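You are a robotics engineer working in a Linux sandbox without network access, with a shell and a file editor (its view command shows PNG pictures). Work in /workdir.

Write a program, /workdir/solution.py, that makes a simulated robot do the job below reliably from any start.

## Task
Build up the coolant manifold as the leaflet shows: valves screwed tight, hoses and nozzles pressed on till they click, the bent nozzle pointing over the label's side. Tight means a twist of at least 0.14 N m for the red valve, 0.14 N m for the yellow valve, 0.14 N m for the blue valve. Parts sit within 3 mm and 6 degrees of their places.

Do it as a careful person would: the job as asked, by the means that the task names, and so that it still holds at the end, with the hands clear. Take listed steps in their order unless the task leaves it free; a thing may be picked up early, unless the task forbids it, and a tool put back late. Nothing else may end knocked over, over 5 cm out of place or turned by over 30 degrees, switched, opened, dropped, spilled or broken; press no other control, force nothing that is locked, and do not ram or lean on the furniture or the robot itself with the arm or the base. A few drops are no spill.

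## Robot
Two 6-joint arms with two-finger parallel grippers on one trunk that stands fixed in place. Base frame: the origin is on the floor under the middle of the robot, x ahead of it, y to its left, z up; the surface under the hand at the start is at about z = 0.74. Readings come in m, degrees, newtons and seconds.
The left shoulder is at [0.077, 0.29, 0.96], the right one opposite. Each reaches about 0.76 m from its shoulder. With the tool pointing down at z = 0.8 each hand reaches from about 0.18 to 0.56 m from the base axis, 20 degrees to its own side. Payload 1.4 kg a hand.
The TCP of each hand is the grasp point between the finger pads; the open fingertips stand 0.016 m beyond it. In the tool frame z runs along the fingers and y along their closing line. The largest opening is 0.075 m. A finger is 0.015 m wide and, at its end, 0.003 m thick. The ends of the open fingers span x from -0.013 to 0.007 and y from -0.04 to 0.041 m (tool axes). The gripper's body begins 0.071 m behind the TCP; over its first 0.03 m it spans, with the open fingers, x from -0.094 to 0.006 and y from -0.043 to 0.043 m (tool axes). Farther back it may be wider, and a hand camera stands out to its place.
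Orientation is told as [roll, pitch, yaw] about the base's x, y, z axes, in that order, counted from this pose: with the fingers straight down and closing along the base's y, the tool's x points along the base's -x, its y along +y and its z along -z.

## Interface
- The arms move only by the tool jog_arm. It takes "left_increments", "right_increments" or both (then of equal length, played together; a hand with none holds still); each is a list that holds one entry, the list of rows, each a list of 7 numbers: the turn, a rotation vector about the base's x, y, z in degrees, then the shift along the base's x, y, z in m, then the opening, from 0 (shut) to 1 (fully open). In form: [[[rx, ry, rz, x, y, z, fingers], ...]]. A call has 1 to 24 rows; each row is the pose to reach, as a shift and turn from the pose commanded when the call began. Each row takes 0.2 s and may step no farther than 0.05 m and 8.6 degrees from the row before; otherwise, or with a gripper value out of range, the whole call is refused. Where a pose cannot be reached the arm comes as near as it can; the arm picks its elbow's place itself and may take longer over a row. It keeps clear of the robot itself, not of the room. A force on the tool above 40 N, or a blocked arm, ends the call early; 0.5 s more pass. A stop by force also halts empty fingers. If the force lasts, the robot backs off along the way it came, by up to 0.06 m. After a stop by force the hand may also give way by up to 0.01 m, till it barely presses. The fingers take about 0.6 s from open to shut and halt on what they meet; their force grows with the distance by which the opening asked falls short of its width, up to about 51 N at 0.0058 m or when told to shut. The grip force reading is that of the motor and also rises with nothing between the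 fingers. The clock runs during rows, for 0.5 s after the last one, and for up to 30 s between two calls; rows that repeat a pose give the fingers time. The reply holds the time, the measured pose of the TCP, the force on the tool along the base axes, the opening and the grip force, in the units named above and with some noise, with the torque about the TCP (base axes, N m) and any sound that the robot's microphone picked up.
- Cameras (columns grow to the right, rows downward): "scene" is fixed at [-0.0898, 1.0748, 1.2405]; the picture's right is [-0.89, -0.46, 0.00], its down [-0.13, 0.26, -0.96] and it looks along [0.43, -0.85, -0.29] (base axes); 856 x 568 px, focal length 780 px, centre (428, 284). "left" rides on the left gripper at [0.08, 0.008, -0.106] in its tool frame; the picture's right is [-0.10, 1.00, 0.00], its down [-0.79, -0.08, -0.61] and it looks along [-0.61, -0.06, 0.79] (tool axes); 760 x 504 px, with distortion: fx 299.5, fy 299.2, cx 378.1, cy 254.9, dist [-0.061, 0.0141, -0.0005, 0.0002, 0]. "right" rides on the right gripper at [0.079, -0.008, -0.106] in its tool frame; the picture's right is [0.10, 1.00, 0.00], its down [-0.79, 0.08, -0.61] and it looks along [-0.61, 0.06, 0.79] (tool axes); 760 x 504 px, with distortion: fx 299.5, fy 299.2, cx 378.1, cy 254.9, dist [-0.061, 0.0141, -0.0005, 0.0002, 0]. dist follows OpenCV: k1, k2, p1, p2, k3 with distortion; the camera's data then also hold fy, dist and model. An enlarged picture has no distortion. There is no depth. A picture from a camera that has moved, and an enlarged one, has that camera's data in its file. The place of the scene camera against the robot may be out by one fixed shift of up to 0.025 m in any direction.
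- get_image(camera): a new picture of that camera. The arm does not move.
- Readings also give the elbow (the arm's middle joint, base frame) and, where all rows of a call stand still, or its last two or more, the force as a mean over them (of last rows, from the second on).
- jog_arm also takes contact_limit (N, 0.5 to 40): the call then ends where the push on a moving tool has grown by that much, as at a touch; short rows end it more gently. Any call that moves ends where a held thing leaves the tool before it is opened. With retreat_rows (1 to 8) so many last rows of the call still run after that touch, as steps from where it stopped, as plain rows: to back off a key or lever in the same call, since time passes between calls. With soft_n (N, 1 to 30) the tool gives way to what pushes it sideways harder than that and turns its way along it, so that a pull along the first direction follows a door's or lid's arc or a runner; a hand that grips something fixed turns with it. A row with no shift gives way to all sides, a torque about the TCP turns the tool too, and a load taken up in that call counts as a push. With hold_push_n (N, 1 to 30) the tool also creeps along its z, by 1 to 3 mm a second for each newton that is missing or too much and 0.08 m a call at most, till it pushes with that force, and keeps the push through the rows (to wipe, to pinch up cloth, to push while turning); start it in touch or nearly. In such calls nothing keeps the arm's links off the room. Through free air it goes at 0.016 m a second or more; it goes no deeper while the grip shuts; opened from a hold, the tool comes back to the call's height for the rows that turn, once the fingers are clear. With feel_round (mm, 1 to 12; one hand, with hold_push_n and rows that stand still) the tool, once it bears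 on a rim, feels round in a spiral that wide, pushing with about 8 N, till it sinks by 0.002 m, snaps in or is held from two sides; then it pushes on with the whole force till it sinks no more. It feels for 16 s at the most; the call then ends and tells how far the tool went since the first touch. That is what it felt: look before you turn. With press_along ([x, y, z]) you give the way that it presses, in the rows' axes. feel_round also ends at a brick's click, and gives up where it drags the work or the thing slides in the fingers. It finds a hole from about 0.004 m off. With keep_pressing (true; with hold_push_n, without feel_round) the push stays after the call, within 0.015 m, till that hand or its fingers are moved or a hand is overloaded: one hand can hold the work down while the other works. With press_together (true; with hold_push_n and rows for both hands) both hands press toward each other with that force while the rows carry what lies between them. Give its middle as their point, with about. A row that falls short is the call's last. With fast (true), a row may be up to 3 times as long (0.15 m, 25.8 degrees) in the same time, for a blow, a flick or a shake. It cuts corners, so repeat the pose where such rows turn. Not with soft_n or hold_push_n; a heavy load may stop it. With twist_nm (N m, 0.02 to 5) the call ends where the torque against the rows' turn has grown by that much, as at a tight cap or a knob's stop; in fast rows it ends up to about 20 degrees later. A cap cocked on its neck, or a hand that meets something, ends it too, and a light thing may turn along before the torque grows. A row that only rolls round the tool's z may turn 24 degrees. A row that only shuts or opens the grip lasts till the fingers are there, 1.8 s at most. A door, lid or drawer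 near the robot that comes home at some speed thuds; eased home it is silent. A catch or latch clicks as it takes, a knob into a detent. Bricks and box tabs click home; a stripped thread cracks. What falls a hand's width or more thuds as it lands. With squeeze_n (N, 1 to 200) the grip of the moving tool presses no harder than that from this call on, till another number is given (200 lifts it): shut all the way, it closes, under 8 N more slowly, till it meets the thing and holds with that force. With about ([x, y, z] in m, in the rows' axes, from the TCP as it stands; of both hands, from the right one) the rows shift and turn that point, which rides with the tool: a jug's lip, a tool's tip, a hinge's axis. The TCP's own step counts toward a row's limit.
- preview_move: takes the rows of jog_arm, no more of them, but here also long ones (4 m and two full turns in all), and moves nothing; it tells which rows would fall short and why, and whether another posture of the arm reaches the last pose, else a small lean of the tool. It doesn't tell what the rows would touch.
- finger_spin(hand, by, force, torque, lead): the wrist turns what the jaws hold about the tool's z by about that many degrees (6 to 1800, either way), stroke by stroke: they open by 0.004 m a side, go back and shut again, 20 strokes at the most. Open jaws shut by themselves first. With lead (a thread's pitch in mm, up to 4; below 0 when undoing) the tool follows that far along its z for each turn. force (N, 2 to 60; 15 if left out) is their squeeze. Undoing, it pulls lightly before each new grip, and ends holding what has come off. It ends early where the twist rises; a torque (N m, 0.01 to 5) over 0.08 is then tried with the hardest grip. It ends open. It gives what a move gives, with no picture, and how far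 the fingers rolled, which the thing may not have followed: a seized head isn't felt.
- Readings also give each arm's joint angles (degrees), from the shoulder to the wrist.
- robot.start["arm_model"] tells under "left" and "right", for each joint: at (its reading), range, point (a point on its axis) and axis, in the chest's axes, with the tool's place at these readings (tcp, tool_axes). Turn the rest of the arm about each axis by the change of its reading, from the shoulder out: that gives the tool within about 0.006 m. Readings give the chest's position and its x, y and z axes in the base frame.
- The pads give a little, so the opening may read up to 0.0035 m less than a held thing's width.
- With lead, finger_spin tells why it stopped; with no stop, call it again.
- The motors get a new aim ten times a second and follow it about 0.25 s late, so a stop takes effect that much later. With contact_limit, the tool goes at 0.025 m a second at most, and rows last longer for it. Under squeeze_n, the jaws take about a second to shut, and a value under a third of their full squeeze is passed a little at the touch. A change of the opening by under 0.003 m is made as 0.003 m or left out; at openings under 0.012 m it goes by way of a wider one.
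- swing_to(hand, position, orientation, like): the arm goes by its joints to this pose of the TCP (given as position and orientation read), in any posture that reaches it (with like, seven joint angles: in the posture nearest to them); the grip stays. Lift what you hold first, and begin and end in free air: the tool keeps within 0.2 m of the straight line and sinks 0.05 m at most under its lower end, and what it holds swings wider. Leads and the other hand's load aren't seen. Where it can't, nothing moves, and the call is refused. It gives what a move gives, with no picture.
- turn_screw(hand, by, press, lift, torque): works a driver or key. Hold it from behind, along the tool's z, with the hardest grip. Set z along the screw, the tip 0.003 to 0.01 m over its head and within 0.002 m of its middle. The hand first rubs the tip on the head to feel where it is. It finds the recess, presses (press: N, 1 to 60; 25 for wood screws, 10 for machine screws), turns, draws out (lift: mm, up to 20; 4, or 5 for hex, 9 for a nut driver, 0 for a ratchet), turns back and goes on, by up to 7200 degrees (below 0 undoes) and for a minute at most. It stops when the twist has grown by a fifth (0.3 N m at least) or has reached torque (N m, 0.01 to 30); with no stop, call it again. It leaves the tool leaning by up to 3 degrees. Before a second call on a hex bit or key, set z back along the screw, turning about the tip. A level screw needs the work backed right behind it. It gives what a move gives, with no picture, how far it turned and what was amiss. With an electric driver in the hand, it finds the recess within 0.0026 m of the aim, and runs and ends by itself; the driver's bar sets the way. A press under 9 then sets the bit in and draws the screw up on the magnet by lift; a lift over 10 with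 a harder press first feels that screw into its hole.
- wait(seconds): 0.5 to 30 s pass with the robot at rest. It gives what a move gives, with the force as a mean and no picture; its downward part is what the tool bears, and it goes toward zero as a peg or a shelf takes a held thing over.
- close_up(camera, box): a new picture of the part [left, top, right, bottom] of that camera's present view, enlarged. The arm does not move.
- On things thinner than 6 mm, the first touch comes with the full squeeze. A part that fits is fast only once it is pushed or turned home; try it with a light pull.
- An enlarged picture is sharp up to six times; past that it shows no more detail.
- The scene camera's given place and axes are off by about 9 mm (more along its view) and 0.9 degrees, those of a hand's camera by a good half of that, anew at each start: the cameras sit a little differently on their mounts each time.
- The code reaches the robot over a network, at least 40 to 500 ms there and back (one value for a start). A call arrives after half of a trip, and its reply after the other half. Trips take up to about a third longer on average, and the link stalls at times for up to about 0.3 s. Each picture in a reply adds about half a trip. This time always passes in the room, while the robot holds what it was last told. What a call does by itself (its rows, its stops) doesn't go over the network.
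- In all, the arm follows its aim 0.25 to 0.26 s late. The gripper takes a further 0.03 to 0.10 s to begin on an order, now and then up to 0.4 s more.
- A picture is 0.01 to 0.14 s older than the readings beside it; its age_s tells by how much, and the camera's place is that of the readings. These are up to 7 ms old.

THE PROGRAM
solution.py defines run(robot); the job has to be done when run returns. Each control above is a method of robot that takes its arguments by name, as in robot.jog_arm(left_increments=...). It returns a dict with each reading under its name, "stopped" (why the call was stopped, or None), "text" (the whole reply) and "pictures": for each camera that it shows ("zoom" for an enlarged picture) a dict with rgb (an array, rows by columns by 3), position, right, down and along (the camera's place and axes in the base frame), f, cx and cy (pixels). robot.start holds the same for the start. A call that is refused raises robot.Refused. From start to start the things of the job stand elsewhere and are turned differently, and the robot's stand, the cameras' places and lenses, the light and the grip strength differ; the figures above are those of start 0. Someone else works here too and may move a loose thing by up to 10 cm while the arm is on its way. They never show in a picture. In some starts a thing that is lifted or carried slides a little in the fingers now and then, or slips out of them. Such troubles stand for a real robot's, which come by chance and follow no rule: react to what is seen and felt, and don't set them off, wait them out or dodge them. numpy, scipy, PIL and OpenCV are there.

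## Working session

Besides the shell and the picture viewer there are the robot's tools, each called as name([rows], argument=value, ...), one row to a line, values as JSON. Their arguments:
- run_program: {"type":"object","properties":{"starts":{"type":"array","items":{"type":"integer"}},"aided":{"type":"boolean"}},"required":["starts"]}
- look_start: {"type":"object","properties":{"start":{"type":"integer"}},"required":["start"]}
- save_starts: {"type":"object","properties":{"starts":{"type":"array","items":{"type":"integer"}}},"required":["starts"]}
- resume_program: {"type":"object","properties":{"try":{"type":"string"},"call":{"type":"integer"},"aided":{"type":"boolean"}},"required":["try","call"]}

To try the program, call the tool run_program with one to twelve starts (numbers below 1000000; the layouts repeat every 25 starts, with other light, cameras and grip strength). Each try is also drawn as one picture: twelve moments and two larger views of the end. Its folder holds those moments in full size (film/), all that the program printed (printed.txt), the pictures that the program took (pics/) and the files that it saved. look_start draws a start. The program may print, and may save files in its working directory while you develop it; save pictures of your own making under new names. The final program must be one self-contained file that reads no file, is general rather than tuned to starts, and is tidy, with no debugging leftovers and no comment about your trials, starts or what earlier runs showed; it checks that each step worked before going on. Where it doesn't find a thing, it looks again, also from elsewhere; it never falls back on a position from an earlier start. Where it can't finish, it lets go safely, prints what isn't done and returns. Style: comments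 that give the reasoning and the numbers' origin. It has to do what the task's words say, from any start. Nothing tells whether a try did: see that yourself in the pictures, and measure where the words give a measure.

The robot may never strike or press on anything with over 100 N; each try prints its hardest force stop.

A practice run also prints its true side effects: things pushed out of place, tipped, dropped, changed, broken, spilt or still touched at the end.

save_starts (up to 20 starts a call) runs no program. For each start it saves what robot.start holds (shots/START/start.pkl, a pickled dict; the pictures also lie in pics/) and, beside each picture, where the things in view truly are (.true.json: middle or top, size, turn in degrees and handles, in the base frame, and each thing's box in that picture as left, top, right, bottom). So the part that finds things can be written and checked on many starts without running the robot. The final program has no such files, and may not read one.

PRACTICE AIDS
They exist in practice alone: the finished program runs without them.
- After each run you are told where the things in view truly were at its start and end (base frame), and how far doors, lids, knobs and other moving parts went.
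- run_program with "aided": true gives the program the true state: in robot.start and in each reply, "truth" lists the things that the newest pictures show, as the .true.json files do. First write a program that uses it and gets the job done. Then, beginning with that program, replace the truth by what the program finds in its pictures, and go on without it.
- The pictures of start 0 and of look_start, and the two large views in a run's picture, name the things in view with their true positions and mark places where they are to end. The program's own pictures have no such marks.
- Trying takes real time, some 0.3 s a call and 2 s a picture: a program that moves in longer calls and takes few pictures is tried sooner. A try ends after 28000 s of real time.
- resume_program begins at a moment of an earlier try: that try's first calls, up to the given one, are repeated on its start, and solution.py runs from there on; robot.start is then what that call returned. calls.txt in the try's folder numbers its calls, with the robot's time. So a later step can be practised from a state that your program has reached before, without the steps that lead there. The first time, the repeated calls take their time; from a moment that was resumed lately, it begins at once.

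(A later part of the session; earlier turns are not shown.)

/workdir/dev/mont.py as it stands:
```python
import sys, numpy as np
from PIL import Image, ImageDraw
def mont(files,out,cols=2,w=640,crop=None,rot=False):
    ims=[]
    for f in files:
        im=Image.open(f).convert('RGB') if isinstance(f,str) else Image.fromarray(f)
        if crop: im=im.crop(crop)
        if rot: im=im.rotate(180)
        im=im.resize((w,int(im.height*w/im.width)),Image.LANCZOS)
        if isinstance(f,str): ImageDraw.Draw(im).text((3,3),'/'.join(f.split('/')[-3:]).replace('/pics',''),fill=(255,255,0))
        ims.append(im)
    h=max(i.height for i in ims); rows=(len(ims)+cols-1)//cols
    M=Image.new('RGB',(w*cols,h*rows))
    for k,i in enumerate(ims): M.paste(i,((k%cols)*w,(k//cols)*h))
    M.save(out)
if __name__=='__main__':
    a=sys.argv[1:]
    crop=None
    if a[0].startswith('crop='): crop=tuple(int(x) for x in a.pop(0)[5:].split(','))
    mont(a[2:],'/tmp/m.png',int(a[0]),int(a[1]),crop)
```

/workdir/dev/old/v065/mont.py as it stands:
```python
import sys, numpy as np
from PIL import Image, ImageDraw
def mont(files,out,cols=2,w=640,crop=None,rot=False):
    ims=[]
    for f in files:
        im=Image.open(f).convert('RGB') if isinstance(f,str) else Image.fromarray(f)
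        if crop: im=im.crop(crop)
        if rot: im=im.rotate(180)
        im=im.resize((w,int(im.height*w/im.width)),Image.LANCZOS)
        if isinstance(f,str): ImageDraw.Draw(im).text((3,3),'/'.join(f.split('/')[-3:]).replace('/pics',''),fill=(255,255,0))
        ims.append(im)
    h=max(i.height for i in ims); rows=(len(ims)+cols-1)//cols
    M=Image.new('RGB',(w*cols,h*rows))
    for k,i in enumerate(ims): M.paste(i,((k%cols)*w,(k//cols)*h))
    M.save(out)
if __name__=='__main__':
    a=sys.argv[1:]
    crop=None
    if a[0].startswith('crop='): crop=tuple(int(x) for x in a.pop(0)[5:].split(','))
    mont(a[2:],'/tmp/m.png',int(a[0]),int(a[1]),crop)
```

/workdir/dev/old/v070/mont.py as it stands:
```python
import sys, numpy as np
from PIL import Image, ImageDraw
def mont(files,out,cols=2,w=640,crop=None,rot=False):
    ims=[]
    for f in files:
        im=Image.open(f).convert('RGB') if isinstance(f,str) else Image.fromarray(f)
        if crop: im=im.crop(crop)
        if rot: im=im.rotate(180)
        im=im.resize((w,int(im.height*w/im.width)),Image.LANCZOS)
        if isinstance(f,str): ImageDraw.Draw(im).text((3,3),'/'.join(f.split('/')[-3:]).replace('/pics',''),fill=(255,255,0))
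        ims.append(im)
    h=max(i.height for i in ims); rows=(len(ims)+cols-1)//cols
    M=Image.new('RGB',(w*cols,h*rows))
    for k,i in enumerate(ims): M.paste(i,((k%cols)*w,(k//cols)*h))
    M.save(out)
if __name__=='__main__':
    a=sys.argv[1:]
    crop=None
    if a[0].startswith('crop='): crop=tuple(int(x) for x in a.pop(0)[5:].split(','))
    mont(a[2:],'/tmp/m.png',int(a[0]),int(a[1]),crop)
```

run_program(starts=[1021,1024,1003,1009,1010,1013,1014,1019])

```text
start 1021: the program ran to its end; ended at 1218 s after 659 calls; force stops 0; side effects: none; picture: runs/076_start1021/film.png
truly, at the start (base frame, m): red valve middle [0.541, 0.204, 0.753], turned -146.0 degrees; long jointed hose middle [0.558, -0.404, 0.798], turned -92.0 degrees; jet nozzle middle [0.683, -0.26, 0.748], turned -132.0 degrees; yellow valve middle [0.557, -0.042, 0.753], turned 166.0 degrees; short jointed hose middle [0.57, 0.063, 0.751], turned -49.0 degrees; fan nozzle middle [0.58, -0.162, 0.749], turned -40.0 degrees; blue valve middle [0.413, 0.247, 0.753], turned -31.0 degrees; medium jointed hose middle [0.51, -0.239, 0.751], turned 90.0 degrees; bent nozzle middle [0.397, 0.052, 0.749], turned 19.0 degrees; valve block middle [0.47, 0.23, 0.748], turned -90.0 degrees; hose board middle [0.559, -0.345, 0.751], turned -92.0 degrees; scrap tray middle [0.46, 0.46, 0.754], turned -90.0 degrees
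truly, at the end (base frame, m): red valve middle [0.48, 0.045, 0.804], turned 92.0 degrees; long jointed hose middle [0.48, 0.045, 0.868], turned -92.0 degrees; jet nozzle middle [0.48, 0.045, 0.924], turned -93.0 degrees; yellow valve middle [0.48, -0.03, 0.804], turned -93.0 degrees; short jointed hose middle [0.48, -0.03, 0.852], turned 172.0 degrees; fan nozzle middle [0.48, -0.03, 0.891], turned 90.0 degrees; blue valve middle [0.48, -0.105, 0.804], turned 120.0 degrees; medium jointed hose middle [0.48, -0.105, 0.86], turned -143.0 degrees; bent nozzle middle [0.475, -0.105, 0.905], turned -91.0 degrees; scrap tray middle [0.46, 0.46, 0.754], turned -90.0 degrees; valve block middle [0.47, 0.23, 0.748], turned -90.0 degrees; hose board middle [0.559, -0.345, 0.751], turned -92.0 degrees
All nine parts are fitted and checked.

start 1024: the program ran to its end; ended at 1137 s after 578 calls; force stops 0; side effects: none; picture: runs/076_start1024/film.png
truly, at the start (base frame, m): red valve middle [0.574, 0.268, 0.753], turned 70.0 degrees; long jointed hose middle [0.571, -0.269, 0.798], turned -93.0 degrees; jet nozzle middle [0.255, -0.141, 0.748], turned -132.0 degrees; yellow valve middle [0.354, 0.004, 0.753], turned 141.0 degrees; short jointed hose middle [0.483, -0.131, 0.752], turned -127.0 degrees; fan nozzle middle [0.665, -0.268, 0.749], turned 38.0 degrees; blue valve middle [0.39, 0.167, 0.753], turned -94.0 degrees; medium jointed hose middle [0.473, -0.337, 0.751], turned -43.0 degrees; bent nozzle middle [0.565, -0.391, 0.749], turned 160.0 degrees; valve block middle [0.47, 0.28, 0.748], turned -90.0 degrees
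truly, at the end (base frame, m): red valve middle [0.48, 0.095, 0.804], turned 171.0 degrees; long jointed hose middle [0.48, 0.095, 0.868], turned -88.0 degrees; jet nozzle middle [0.48, 0.095, 0.924], turned -149.0 degrees; yellow valve middle [0.48, 0.02, 0.804], turned 129.0 degrees; short jointed hose middle [0.48, 0.02, 0.852], turned -133.0 degrees; fan nozzle middle [0.48, 0.02, 0.891], turned 90.0 degrees; blue valve middle [0.48, -0.055, 0.804], turned -73.0 degrees; medium jointed hose middle [0.48, -0.055, 0.86], turned -151.0 degrees; bent nozzle middle [0.475, -0.055, 0.905], turned -90.0 degrees; scrap tray middle [0.46, 0.51, 0.754], turned -90.0 degrees; valve block middle [0.47, 0.28, 0.748], turned -90.0 degrees; hose board middle [0.573, -0.208, 0.751], turned -94.0 degrees
All nine parts are fitted and checked.

start 1003: the program ran to its end; ended at 1168 s after 670 calls; force stops 0; side effects: none; picture: runs/076_start1003/film.png
truly, at the start (base frame, m): red valve middle [0.386, 0.175, 0.753], turned 60.0 degrees; long jointed hose middle [0.593, -0.269, 0.798], turned -65.0 degrees; jet nozzle middle [0.573, -0.078, 0.748], turned 150.0 degrees; yellow valve middle [0.329, 0.341, 0.753], turned -130.0 degrees; short jointed hose middle [0.426, -0.325, 0.751], turned 59.0 degrees; fan nozzle middle [0.545, 0.035, 0.749], turned -101.0 degrees; blue valve middle [0.541, 0.398, 0.753], turned -77.0 degrees; medium jointed hose middle [0.413, -0.005, 0.751], turned -130.0 degrees; bent nozzle middle [0.34, 0.089, 0.749], turned 79.0 degrees; valve block middle [0.47, 0.33, 0.748], turned -90.0 degrees; hose board middle [0.567, -0.215, 0.751], turned -65.0 degrees; leaflet middle [0.734, 0.146, 0.873], turned -85.0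 degrees; scrap tray middle [0.46, 0.56, 0.754], turned -90.0 degrees
truly, at the end (base frame, m): red valve middle [0.48, 0.145, 0.804], turned -167.0 degrees; long jointed hose middle [0.48, 0.145, 0.868], turned 37.0 degrees; jet nozzle middle [0.48, 0.145, 0.924], turned -98.0 degrees; yellow valve middle [0.48, 0.07, 0.804], turned 160.0 degrees; fan nozzle middle [0.48, 0.07, 0.892], turned 89.0 degrees; blue valve middle [0.48, -0.005, 0.804], turned 116.0 degrees; medium jointed hose middle [0.48, -0.005, 0.86], turned 114.0 degrees; bent nozzle middle [0.475, -0.005, 0.905], turned -90.0 degrees; valve block middle [0.47, 0.33, 0.748], turned -90.0 degrees; cone head middle [0.44, 0.72, 0.784], turned -90.0 degrees
Trying again: the bent nozzle sits oddly in the fingers.
All nine parts are fitted and checked.

start 1009: the program ran to its end; ended at 1227 s after 660 calls; force stops 1, the hardest at 40 N; side effects: none; picture: runs/076_start1009/film.png
truly, at the start (base frame, m): red valve middle [0.478, 0.078, 0.753], turned -71.0 degrees; long jointed hose middle [0.53, -0.396, 0.798], turned -114.0 degrees; jet nozzle middle [0.724, -0.26, 0.748], turned -74.0 degrees; yellow valve middle [0.586, 0.274, 0.753], turned 109.0 degrees; short jointed hose middle [0.427, -0.203, 0.751], turned 128.0 degrees; fan nozzle middle [0.608, -0.177, 0.749], turned 36.0 degrees; blue valve middle [0.448, -0.034, 0.753], turned -167.0 degrees; medium jointed hose middle [0.469, -0.131, 0.751], turned -174.0 degrees; bent nozzle middle [0.417, -0.116, 0.749], turned -104.0 degrees; valve block middle [0.52, 0.23, 0.748], turned -90.0 degrees; hose board middle [0.555, -0.341, 0.751], turned -114.0 degrees
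truly, at the end (base frame, m): red valve middle [0.53, 0.045, 0.804], turned 116.0 degrees; jet nozzle middle [0.53, 0.045, 0.924], turned 139.0 degrees; yellow valve middle [0.53, -0.03, 0.804], turned 160.0 degrees; short jointed hose middle [0.53, -0.03, 0.852], turned -160.0 degrees; fan nozzle middle [0.53, -0.03, 0.891], turned 90.0 degrees; blue valve middle [0.53, -0.105, 0.804], turned -149.0 degrees; medium jointed hose middle [0.53, -0.105, 0.86], turned -81.0 degrees; bent nozzle middle [0.524, -0.105, 0.905], turned -91.0 degrees; scrap tray middle [0.51, 0.46, 0.754], turned -90.0 degrees; hose board middle [0.554, -0.341, 0.751], turned -115.0 degrees; valve block middle [0.52, 0.23, 0.748], turned -90.0 degrees
All nine parts are fitted and checked.

start 1010: the program ran to its end; ended at 1365 s after 706 calls; force stops 0; side effects: coolant hose2 on the floor; picture: runs/076_start1010/film.png
truly, at the start (base frame, m): red valve middle [0.542, 0.148, 0.753], turned -55.0 degrees; long jointed hose middle [0.573, -0.403, 0.798], turned -83.0 degrees; yellow valve middle [0.527, -0.073, 0.753], turned 153.0 degrees; short jointed hose middle [0.406, 0.047, 0.751], turned 137.0 degrees; fan nozzle middle [0.593, -0.161, 0.749], turned 79.0 degrees; blue valve middle [0.322, 0.047, 0.753], turned 116.0 degrees; medium jointed hose middle [0.443, -0.305, 0.751], turned 88.0 degrees; bent nozzle middle [0.571, -0.005, 0.749], turned -60.0 degrees; valve block middle [0.47, 0.23, 0.748], turned -90.0 degrees; hose board middle [0.565, -0.344, 0.751], turned -83.0 degrees; scrap tray middle [0.46, 0.46, 0.754], turned -90.0 degrees
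truly, at the end (base frame, m): red valve middle [0.48, 0.045, 0.804], turned 138.0 degrees; long jointed hose middle [0.48, 0.045, 0.868], turned 13.0 degrees; jet nozzle middle [0.753, -0.213, 0.748], turned -150.0 degrees; yellow valve middle [0.48, -0.03, 0.804], turned 175.0 degrees; short jointed hose middle [0.48, -0.03, 0.852], turned -175.0 degrees; fan nozzle middle [0.302, -0.224, 0.749], turned -27.0 degrees; blue valve middle [0.48, -0.105, 0.804], turned -20.0 degrees; medium jointed hose middle [0.339, -0.953, 0.011], turned -151.0 degrees; bent nozzle middle [0.263, -0.084, 0.749], turned 114.0 degrees; scrap tray middle [0.46, 0.46, 0.754], turned -90.0 degrees; cone head middle [0.44, 0.62, 0.784], turned -90.0 degrees; hose board middle [0.565, -0.344, 0.751], turned -83.0 degrees; valve block middle [0.47, 0.23, 0.748], turned -90.0 degrees; rusty bearing middle [0.54, 0.63, 0.746], turned -90.0 degrees
Trying again: the fan nozzle is not in the fingers.
Trying again: the yellow valve is not in the fingers.
Trying again: the yellow valve is not in the fingers.
Trying again: the blue valve is not in the fingers.
Trying again: the medium hose is not where it was.
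Trying again: the bent nozzle is not in the fingers.
Trying again: no hand can get at the medium hose.
Trying again: the medium hose is not where it was.
Trying again: no hand can get at the medium hose.
Trying again: no hand can get at the medium hose.
The work ends early: the medium hose could not be fitted.
Not done: the medium hose, the jet nozzle, the fan nozzle, the bent nozzle.

start 1013: the program ran to its end; ended at 1617 s after 777 calls; force stops 0; side effects: none; picture: runs/076_start1013/film.png
truly, at the start (base frame, m): red valve middle [0.498, 0.047, 0.756], turned 116.0 degrees; long jointed hose middle [0.59, -0.408, 0.798], turned -83.0 degrees; jet nozzle middle [0.447, -0.204, 0.748], turned 117.0 degrees; yellow valve middle [0.44, -0.051, 0.753], turned 138.0 degrees; short jointed hose middle [0.521, -0.132, 0.751], turned 73.0 degrees; fan nozzle middle [0.7, -0.369, 0.749], turned -167.0 degrees; blue valve middle [0.629, 0.172, 0.753], turned 51.0 degrees; medium jointed hose middle [0.737, -0.327, 0.751], turned 59.0 degrees; bent nozzle middle [0.479, -0.312, 0.749], turned -176.0 degrees; valve block middle [0.47, 0.18, 0.748], turned -90.0 degrees; hose board middle [0.582, -0.348, 0.751], turned -83.0 degrees
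truly, at the end (base frame, m): red valve middle [0.48, -0.005, 0.804], turned 174.0 degrees; long jointed hose middle [0.48, -0.005, 0.868], turned -22.0 degrees; jet nozzle middle [0.48, -0.005, 0.924], turned -100.0 degrees; yellow valve middle [0.48, -0.08, 0.804], turned -124.0 degrees; short jointed hose middle [0.48, -0.08, 0.852], turned -146.0 degrees; fan nozzle middle [0.48, -0.08, 0.891], turned 90.0 degrees; blue valve middle [0.48, -0.155, 0.804], turned -175.0 degrees; medium jointed hose middle [0.48, -0.155, 0.86], turned -25.0 degrees; bent nozzle middle [0.475, -0.155, 0.905], turned -89.0 degrees; scrap tray middle [0.46, 0.41, 0.754], turned -90.0 degrees; hose board middle [0.582, -0.346, 0.751], turned -83.0 degrees; valve block middle [0.47, 0.18, 0.748], turned -90.0 degrees
Trying again: the red valve is not in the fingers.
Trying again: the fingers do not get down to the short hose.
Trying again: the medium hose is not in the fingers.
Trying again: the jet nozzle is not in the fingers.
Trying again: the bent nozzle is not in the fingers.
Trying again: the bent nozzle sits oddly in the fingers.
All nine parts are fitted and checked.

start 1014: the program ran to its end; ended at 1205 s after 628 calls; force stops 0; side effects: none; picture: runs/076_start1014/film.png
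truly, at the start (base frame, m): red valve middle [0.536, 0.202, 0.753], turned -151.0 degrees; long jointed hose middle [0.568, -0.304, 0.798], turned -87.0 degrees; jet nozzle middle [0.376, -0.16, 0.748], turned -147.0 degrees; yellow valve middle [0.552, 0.097, 0.753], turned -14.0 degrees; short jointed hose middle [0.621, -0.069, 0.751], turned -9.0 degrees; fan nozzle middle [0.431, -0.015, 0.749], turned 169.0 degrees; blue valve middle [0.37, 0.15, 0.753], turned -78.0 degrees; medium jointed hose middle [0.556, -0.421, 0.751], turned -12.0 degrees; bent nozzle middle [0.497, -0.197, 0.749], turned 48.0 degrees; scrap tray middle [0.46, 0.46, 0.754], turned -90.0 degrees; cone head middle [0.44, 0.62, 0.784], turned -90.0 degrees; valve block middle [0.47, 0.23, 0.748], turned -90.0 degrees; rusty bearing middle [0.54, 0.63, 0.746], turned -90.0 degrees; hose board middle [0.565, -0.244, 0.751], turned -87.0 degrees
truly, at the end (base frame, m): red valve middle [0.48, 0.045, 0.804], turned 149.0 degrees; long jointed hose middle [0.48, 0.045, 0.868], turned -129.0 degrees; jet nozzle middle [0.48, 0.045, 0.924], turned 138.0 degrees; yellow valve middle [0.48, -0.03, 0.804], turned 159.0 degrees; short jointed hose middle [0.48, -0.03, 0.852], turned 12.0 degrees; fan nozzle middle [0.48, -0.03, 0.891], turned 91.0 degrees; blue valve middle [0.48, -0.105, 0.804], turned 139.0 degrees; medium jointed hose middle [0.48, -0.105, 0.86], turned -163.0 degrees; bent nozzle middle [0.475, -0.105, 0.905], turned -90.0 degrees; scrap tray middle [0.46, 0.46, 0.754], turned -90.0 degrees; cone head middle [0.44, 0.62, 0.784], turned -90.0 degrees; valve block middle [0.47, 0.23, 0.748], turned -90.0 degrees; rusty bearing middle [0.54, 0.63, 0.746], turned -90.0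 degrees; hose board middle [0.565, -0.244, 0.751], turned -87.0 degrees
All nine parts are fitted and checked.

start 1019: the program ran to its end; ended at 1243 s after 630 calls; force stops 0; side effects: none; picture: runs/076_start1019/film.png
truly, at the start (base frame, m): red valve middle [0.399, 0.092, 0.753], turned 107.0 degrees; long jointed hose middle [0.569, -0.377, 0.798], turned -99.0 degrees; jet nozzle middle [0.349, -0.137, 0.748], turned 15.0 degrees; yellow valve middle [0.599, -0.178, 0.753], turned -59.0 degrees; short jointed hose middle [0.465, -0.008, 0.751], turned 113.0 degrees; fan nozzle middle [0.806, -0.253, 0.749], turned -65.0 degrees; blue valve middle [0.543, 0.31, 0.755], turned 77.0 degrees; medium jointed hose middle [0.702, -0.279, 0.751], turned 26.0 degrees; bent nozzle middle [0.375, -0.414, 0.749], turned 109.0 degrees; valve block middle [0.532, 0.201, 0.748], turned -101.0 degrees; scrap tray middle [0.51, 0.46, 0.754], turned -90.0 degrees
truly, at the end (base frame, m): red valve middle [0.53, 0.045, 0.804], turned -153.0 degrees; long jointed hose middle [0.53, 0.045, 0.868], turned 10.0 degrees; jet nozzle middle [0.53, 0.045, 0.924], turned -135.0 degrees; yellow valve middle [0.53, -0.03, 0.804], turned -161.0 degrees; short jointed hose middle [0.53, -0.03, 0.852], turned 118.0 degrees; fan nozzle middle [0.53, -0.03, 0.891], turned 91.0 degrees; blue valve middle [0.53, -0.105, 0.804], turned 164.0 degrees; medium jointed hose middle [0.53, -0.105, 0.86], turned -178.0 degrees; bent nozzle middle [0.524, -0.105, 0.905], turned -91.0 degrees; scrap tray middle [0.51, 0.46, 0.754], turned -90.0 degrees; hose board middle [0.579, -0.317, 0.751], turned -99.0 degrees; valve block middle [0.532, 0.201, 0.748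], turned -101.0 degrees
Trying again: the short hose is not where it was.
All nine parts are fitted and checked.
```

```bash
cd /workdir/runs/076_start1010; ls; ls pics | wc -l; wc calls.txt; cat printed.txt; head -c 1500 calls.txt
```

```text
calls.txt
film
film.png
pics
printed.txt
solution.py
240
  706  2824 14352 calls.txt
Trying again: the fan nozzle is not in the fingers.
Trying again: the yellow valve is not in the fingers.
Trying again: the yellow valve is not in the fingers.
Trying again: the blue valve is not in the fingers.
Trying again: the medium hose is not where it was.
Trying again: the bent nozzle is not in the fingers.
Trying again: no hand can get at the medium hose.
Trying again: the medium hose is not where it was.
Trying again: no hand can get at the medium hose.
Trying again: no hand can get at the medium hose.
The work ends early: the medium hose could not be fitted.
Not done: the medium hose, the jet nozzle, the fan nozzle, the bent nozzle.
1 0.8 s swing_to
2 3.2 s jog_arm
3 4.0 s swing_to
4 5.5 s jog_arm
5 7.5 s jog_arm
6 7.6 s get_image
7 9.9 s jog_arm
8 9.9 s get_image
9 11.8 s jog_arm
10 11.9 s get_image
11 14.3 s jog_arm
12 14.4 s get_image
13 16.2 s jog_arm
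14 16.3 s get_image
15 18.2 s jog_arm
16 18.2 s get_image
17 22.1 s jog_arm
18 22.1 s close_up
19 24.4 s jog_arm
20 24.6 s close_up
21 27.1 s jog_arm
22 27.1 s close_up
23 30.4 s jog_arm
24 30.5 s close_up
25 32.8 s jog_arm
26 32.9 s close_up
27 36.6 s jog_arm
28 38.6 s jog_arm
29 38.6 s get_image
30 41.0 s jog_arm
31 41.0 s get_image
32 43.0 s jog_arm
33 43.0 s get_image
34 45.5 s jog_arm
35 45.5 s get_image
36 47.4 s jog_arm
37 47.4 s get_image
38 49.4 s jog_arm
39 49.5 s get_image
40 52.9 s jog_arm
41 52.9 s close_up
42 55.7 s jog_arm
43 55.8 s close_up
44 59.7 s jog_arm
45 59.8 s close_up
46 62.9 s jog_arm
47 63.0 s close_up
48 65.3 s jog_arm
49 65.4 s close_up
50 99.0 s jog_arm
51 99.1 s close_up
52 100.9 s jog_arm
53 102.3 s jog_arm
54 103.5 s jog_arm
55 104.9 s jog_arm
56 106.1 s jog_arm
57 107.3 s jog_arm
58 108.6 s jog_arm
59 111.0 s jog_arm
60 117.9 s jog_arm
61 118.7 s swing_to
62 122.8 s jog_arm
63 122.9 s get_image
64 130.7 s jog_arm
65 130.8 s get_image
66 150.2 s jog_arm
67 150.3 s close_up
68 152.0 s jog_arm
69 153.2 s jog_arm
70 154.4 s jog_arm
71 155.7 s jog_arm
72 157.1 s jog_arm
73 158.3 s jog_arm
74 159.7 s jog_arm
75 161.8 s jog_arm
76 167.9 s jog_arm
77 169.3 s jog_arm
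78 170.5 s jog_arm
79 171.7 s jog_arm
80 172.4 s jog_arm
81 17
```

View /workdir/runs/076_start1010/film.png

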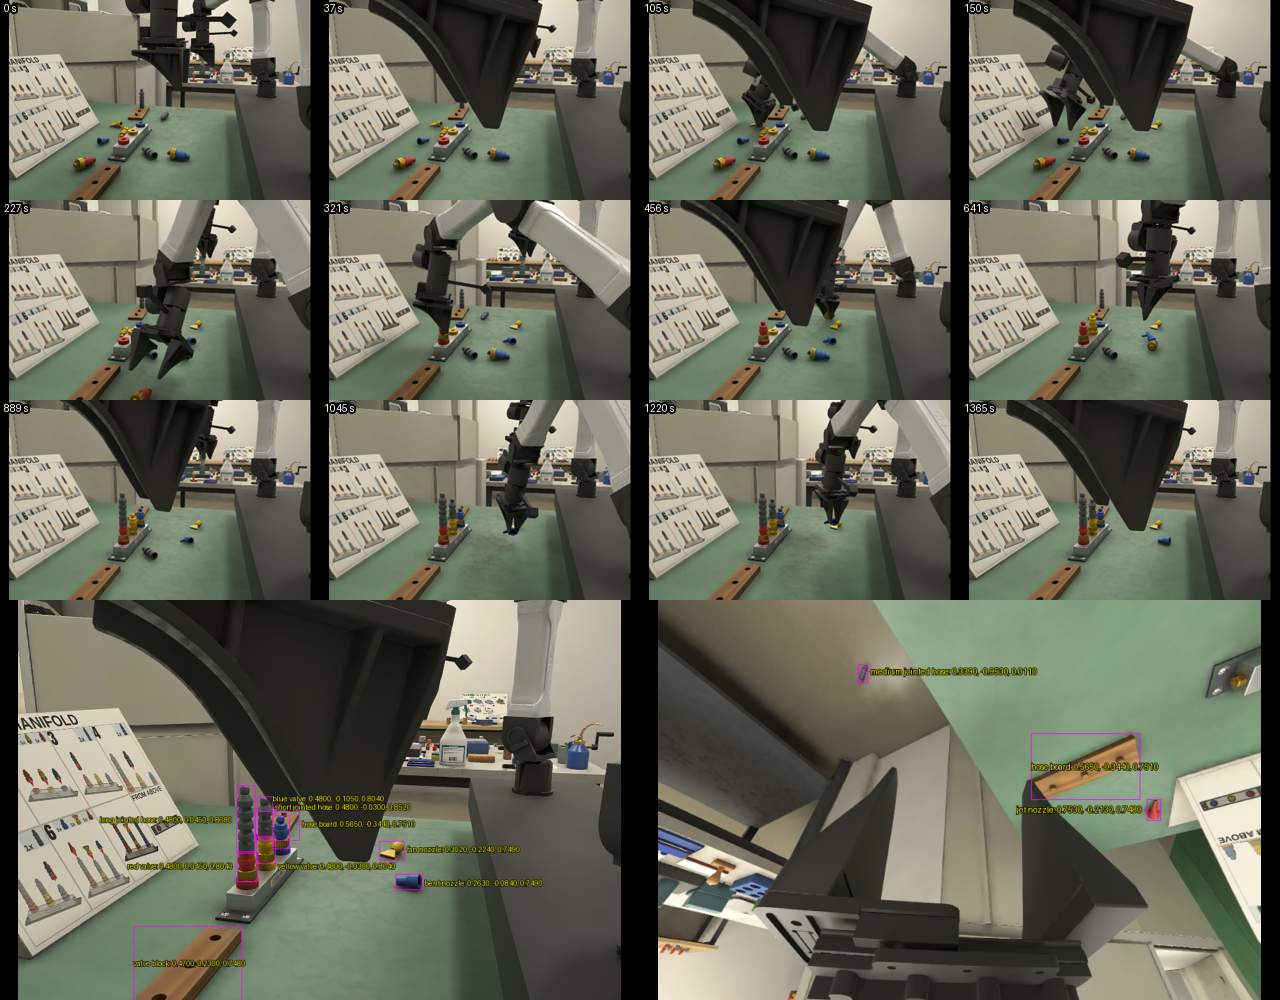

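```bash
cd /workdir/runs/076_start1010; ls pics | grep png | tr '\n' ' '; echo; awk '$2>300 && $2<700' calls.txt | tr '\n' ';' | sed 's/ s / /g; s/jog_arm/j/g'
```

```text
000_left.png 000_right.png 000_scene.png 007_left.png 009_left.png 012_left.png 014_left.png 016_left.png 019_left.png 021_zoom.png 024_zoom.png 026_zoom.png 029_zoom.png 031_zoom.png 035_right.png 037_right.png 040_right.png 042_right.png 044_right.png 047_right.png 049_zoom.png 052_zoom.png 054_zoom.png 057_zoom.png 059_zoom.png 062_zoom.png 077_right.png 080_right.png 083_zoom.png 106_zoom.png 124_zoom.png 130_zoom.png 137_zoom.png 141_zoom.png 147_zoom.png 152_zoom.png 155_zoom.png 195_zoom.png 199_zoom.png 211_right.png 213_right.png 216_zoom.png 228_right.png 231_right.png 233_zoom.png 250_zoom.png 257_zoom.png 263_zoom.png 266_zoom.png 271_zoom.png 276_zoom.png 280_zoom.png 321_zoom.png 326_zoom.png 339_left.png 341_left.png 343_zoom.png 360_zoom.png 367_zoom.png 373_zoom.png 377_zoom.png 381_zoom.png 391_zoom.png 394_zoom.png 429_zoom.png 434_zoom.png 443_zoom.png 446_zoom.png 448_zoom.png 456_zoom.png 460_zoom.png 469_zoom.png 474_zoom.png 493_zoom.png 501_zoom.png 506_zoom.png 510_zoom.png 516_zoom.png 521_zoom.png 525_zoom.png 530_zoom.png 535_zoom.png 537_right.png 539_right.png 541_right.png 543_right.png 547_right.png 549_right.png 552_left.png 554_zoom.png 569_zoom.png 586_zoom.png 604_zoom.png 619_zoom.png 636_zoom.png 653_zoom.png 669_zoom.png 687_zoom.png 702_zoom.png 714_right.png 716_right.png 721_right.png 723_right.png 725_right.png 727_right.png 729_right.png 731_right.png 734_left.png 736_left.png 738_left.png 740_left.png 742_left.png 744_zoom.png 746_left.png 748_left.png 750_left.png 752_left.png 754_left.png 757_left.png 759_left.png 
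142 304.0 j;143 306.3 j;144 312.5 j;145 315.1 j;146 316.1 j;147 321.5 j;148 323.8 j;149 330.0 j;150 331.2 j;151 333.0 j;152 334.2 j;153 335.1 j;154 340.5 j;155 342.9 j;156 346.2 j;157 348.0 j;158 349.9 j;159 351.6 j;160 353.4 j;161 355.2 j;162 356.4 j;163 357.3 j;164 361.5 j;165 361.6 close_up;166 363.3 j;167 375.0 j;168 379.6 j;169 379.7 close_up;170 381.5 j;171 382.7 j;172 383.8 j;173 385.2 j;174 386.4 j;175 387.8 j;176 390.0 j;177 394.4 j;178 395.2 swing_to;179 397.8 j;180 397.9 get_image;181 401.2 j;182 401.3 get_image;183 409.0 j;184 409.1 close_up;185 410.7 j;186 412.1 j;187 413.2 j;188 414.6 j;189 415.8 j;190 417.0 j;191 418.4 j;192 420.3 j;193 425.4 j;194 426.2 swing_to;195 428.8 j;196 428.9 get_image;197 432.8 j;198 432.8 get_image;199 438.2 j;200 438.3 close_up;201 440.0 j;202 441.4 j;203 442.6 j;204 443.8 j;205 445.2 j;206 447.1 j;207 453.1 j;208 454.5 j;209 455.7 j;210 456.8 j;211 457.6 j;212 458.8 j;213 460.1 j;214 465.9 j;215 468.1 j;216 468.1 close_up;217 469.9 j;218 471.3 j;219 472.5 j;220 473.7 j;221 475.0 j;222 477.0 j;223 477.1 close_up;224 482.6 j;225 483.7 j;226 484.9 j;227 486.1 j;228 486.2 close_up;229 487.5 j;230 488.7 j;231 488.8 close_up;232 490.0 j;233 491.2 j;234 492.4 j;235 493.6 j;236 493.6 close_up;237 494.5 j;238 495.7 j;239 497.4 j;240 501.2 j;241 501.2 close_up;242 502.8 j;243 504.0 j;244 505.6 j;245 505.6 close_up;246 507.4 j;247 512.2 j;248 518.4 j;249 520.8 j;250 521.7 j;251 527.1 j;252 529.1 j;253 535.3 j;254 537.8 j;255 538.8 j;256 544.2 j;257 546.4 j;258 552.6 j;259 555.0 j;260 556.0 j;261 561.4 j;262 563.6 j;263 569.7 j;264 571.5 j;265 573.3 j;266 574.2 j;267 579.6 j;268 581.6 j;269 584.8 j;270 586.6 j;271 588.6 j;272 590.5 j;273 592.3 j;274 594.1 j;275 595.1 j;276 600.5 j;277 602.6 j;278 606.0 j;279 607.4 j;280 608.6 j;281 611.6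 j;282 611.6 close_up;283 613.4 j;284 618.9 j;285 619.8 swing_to;286 624.1 j;287 624.2 close_up;288 625.8 j;289 627.0 j;290 628.1 j;291 629.5 j;292 630.7 j;293 631.9 j;294 633.2 j;295 635.4 j;296 641.1 j;297 641.9 swing_to;298 645.3 j;299 645.3 get_image;300 647.9 j;301 647.9 get_image;302 653.8 j;303 653.8 close_up;304 655.7 j;305 656.8 j;306 658.2 j;307 659.4 j;308 660.8 j;309 662.7 j;310 670.0 j;311 670.9 j;312 672.3 j;313 673.5 j;314 674.7 j;315 675.5 j;316 676.6 j;317 678.0 j;318 681.9 j;319 682.0 close_up;320 683.7 j;321 685.1 j;322 686.3 j;323 687.5 j;324 688.9 j;325 690.9 j;326 690.9 close_up;327 696.5 j;328 698.8 j;329 699.7 swing_to;
```

```bash
cd /workdir/runs/076_start1010/pics; python3 /workdir/dev/mont.py 3 600 077_right.png 080_right.png 211_right.png 213_right.png 216_zoom.png 228_right.png 231_right.png 233_zoom.png 250_zoom.png
```

```text
(no output)
```

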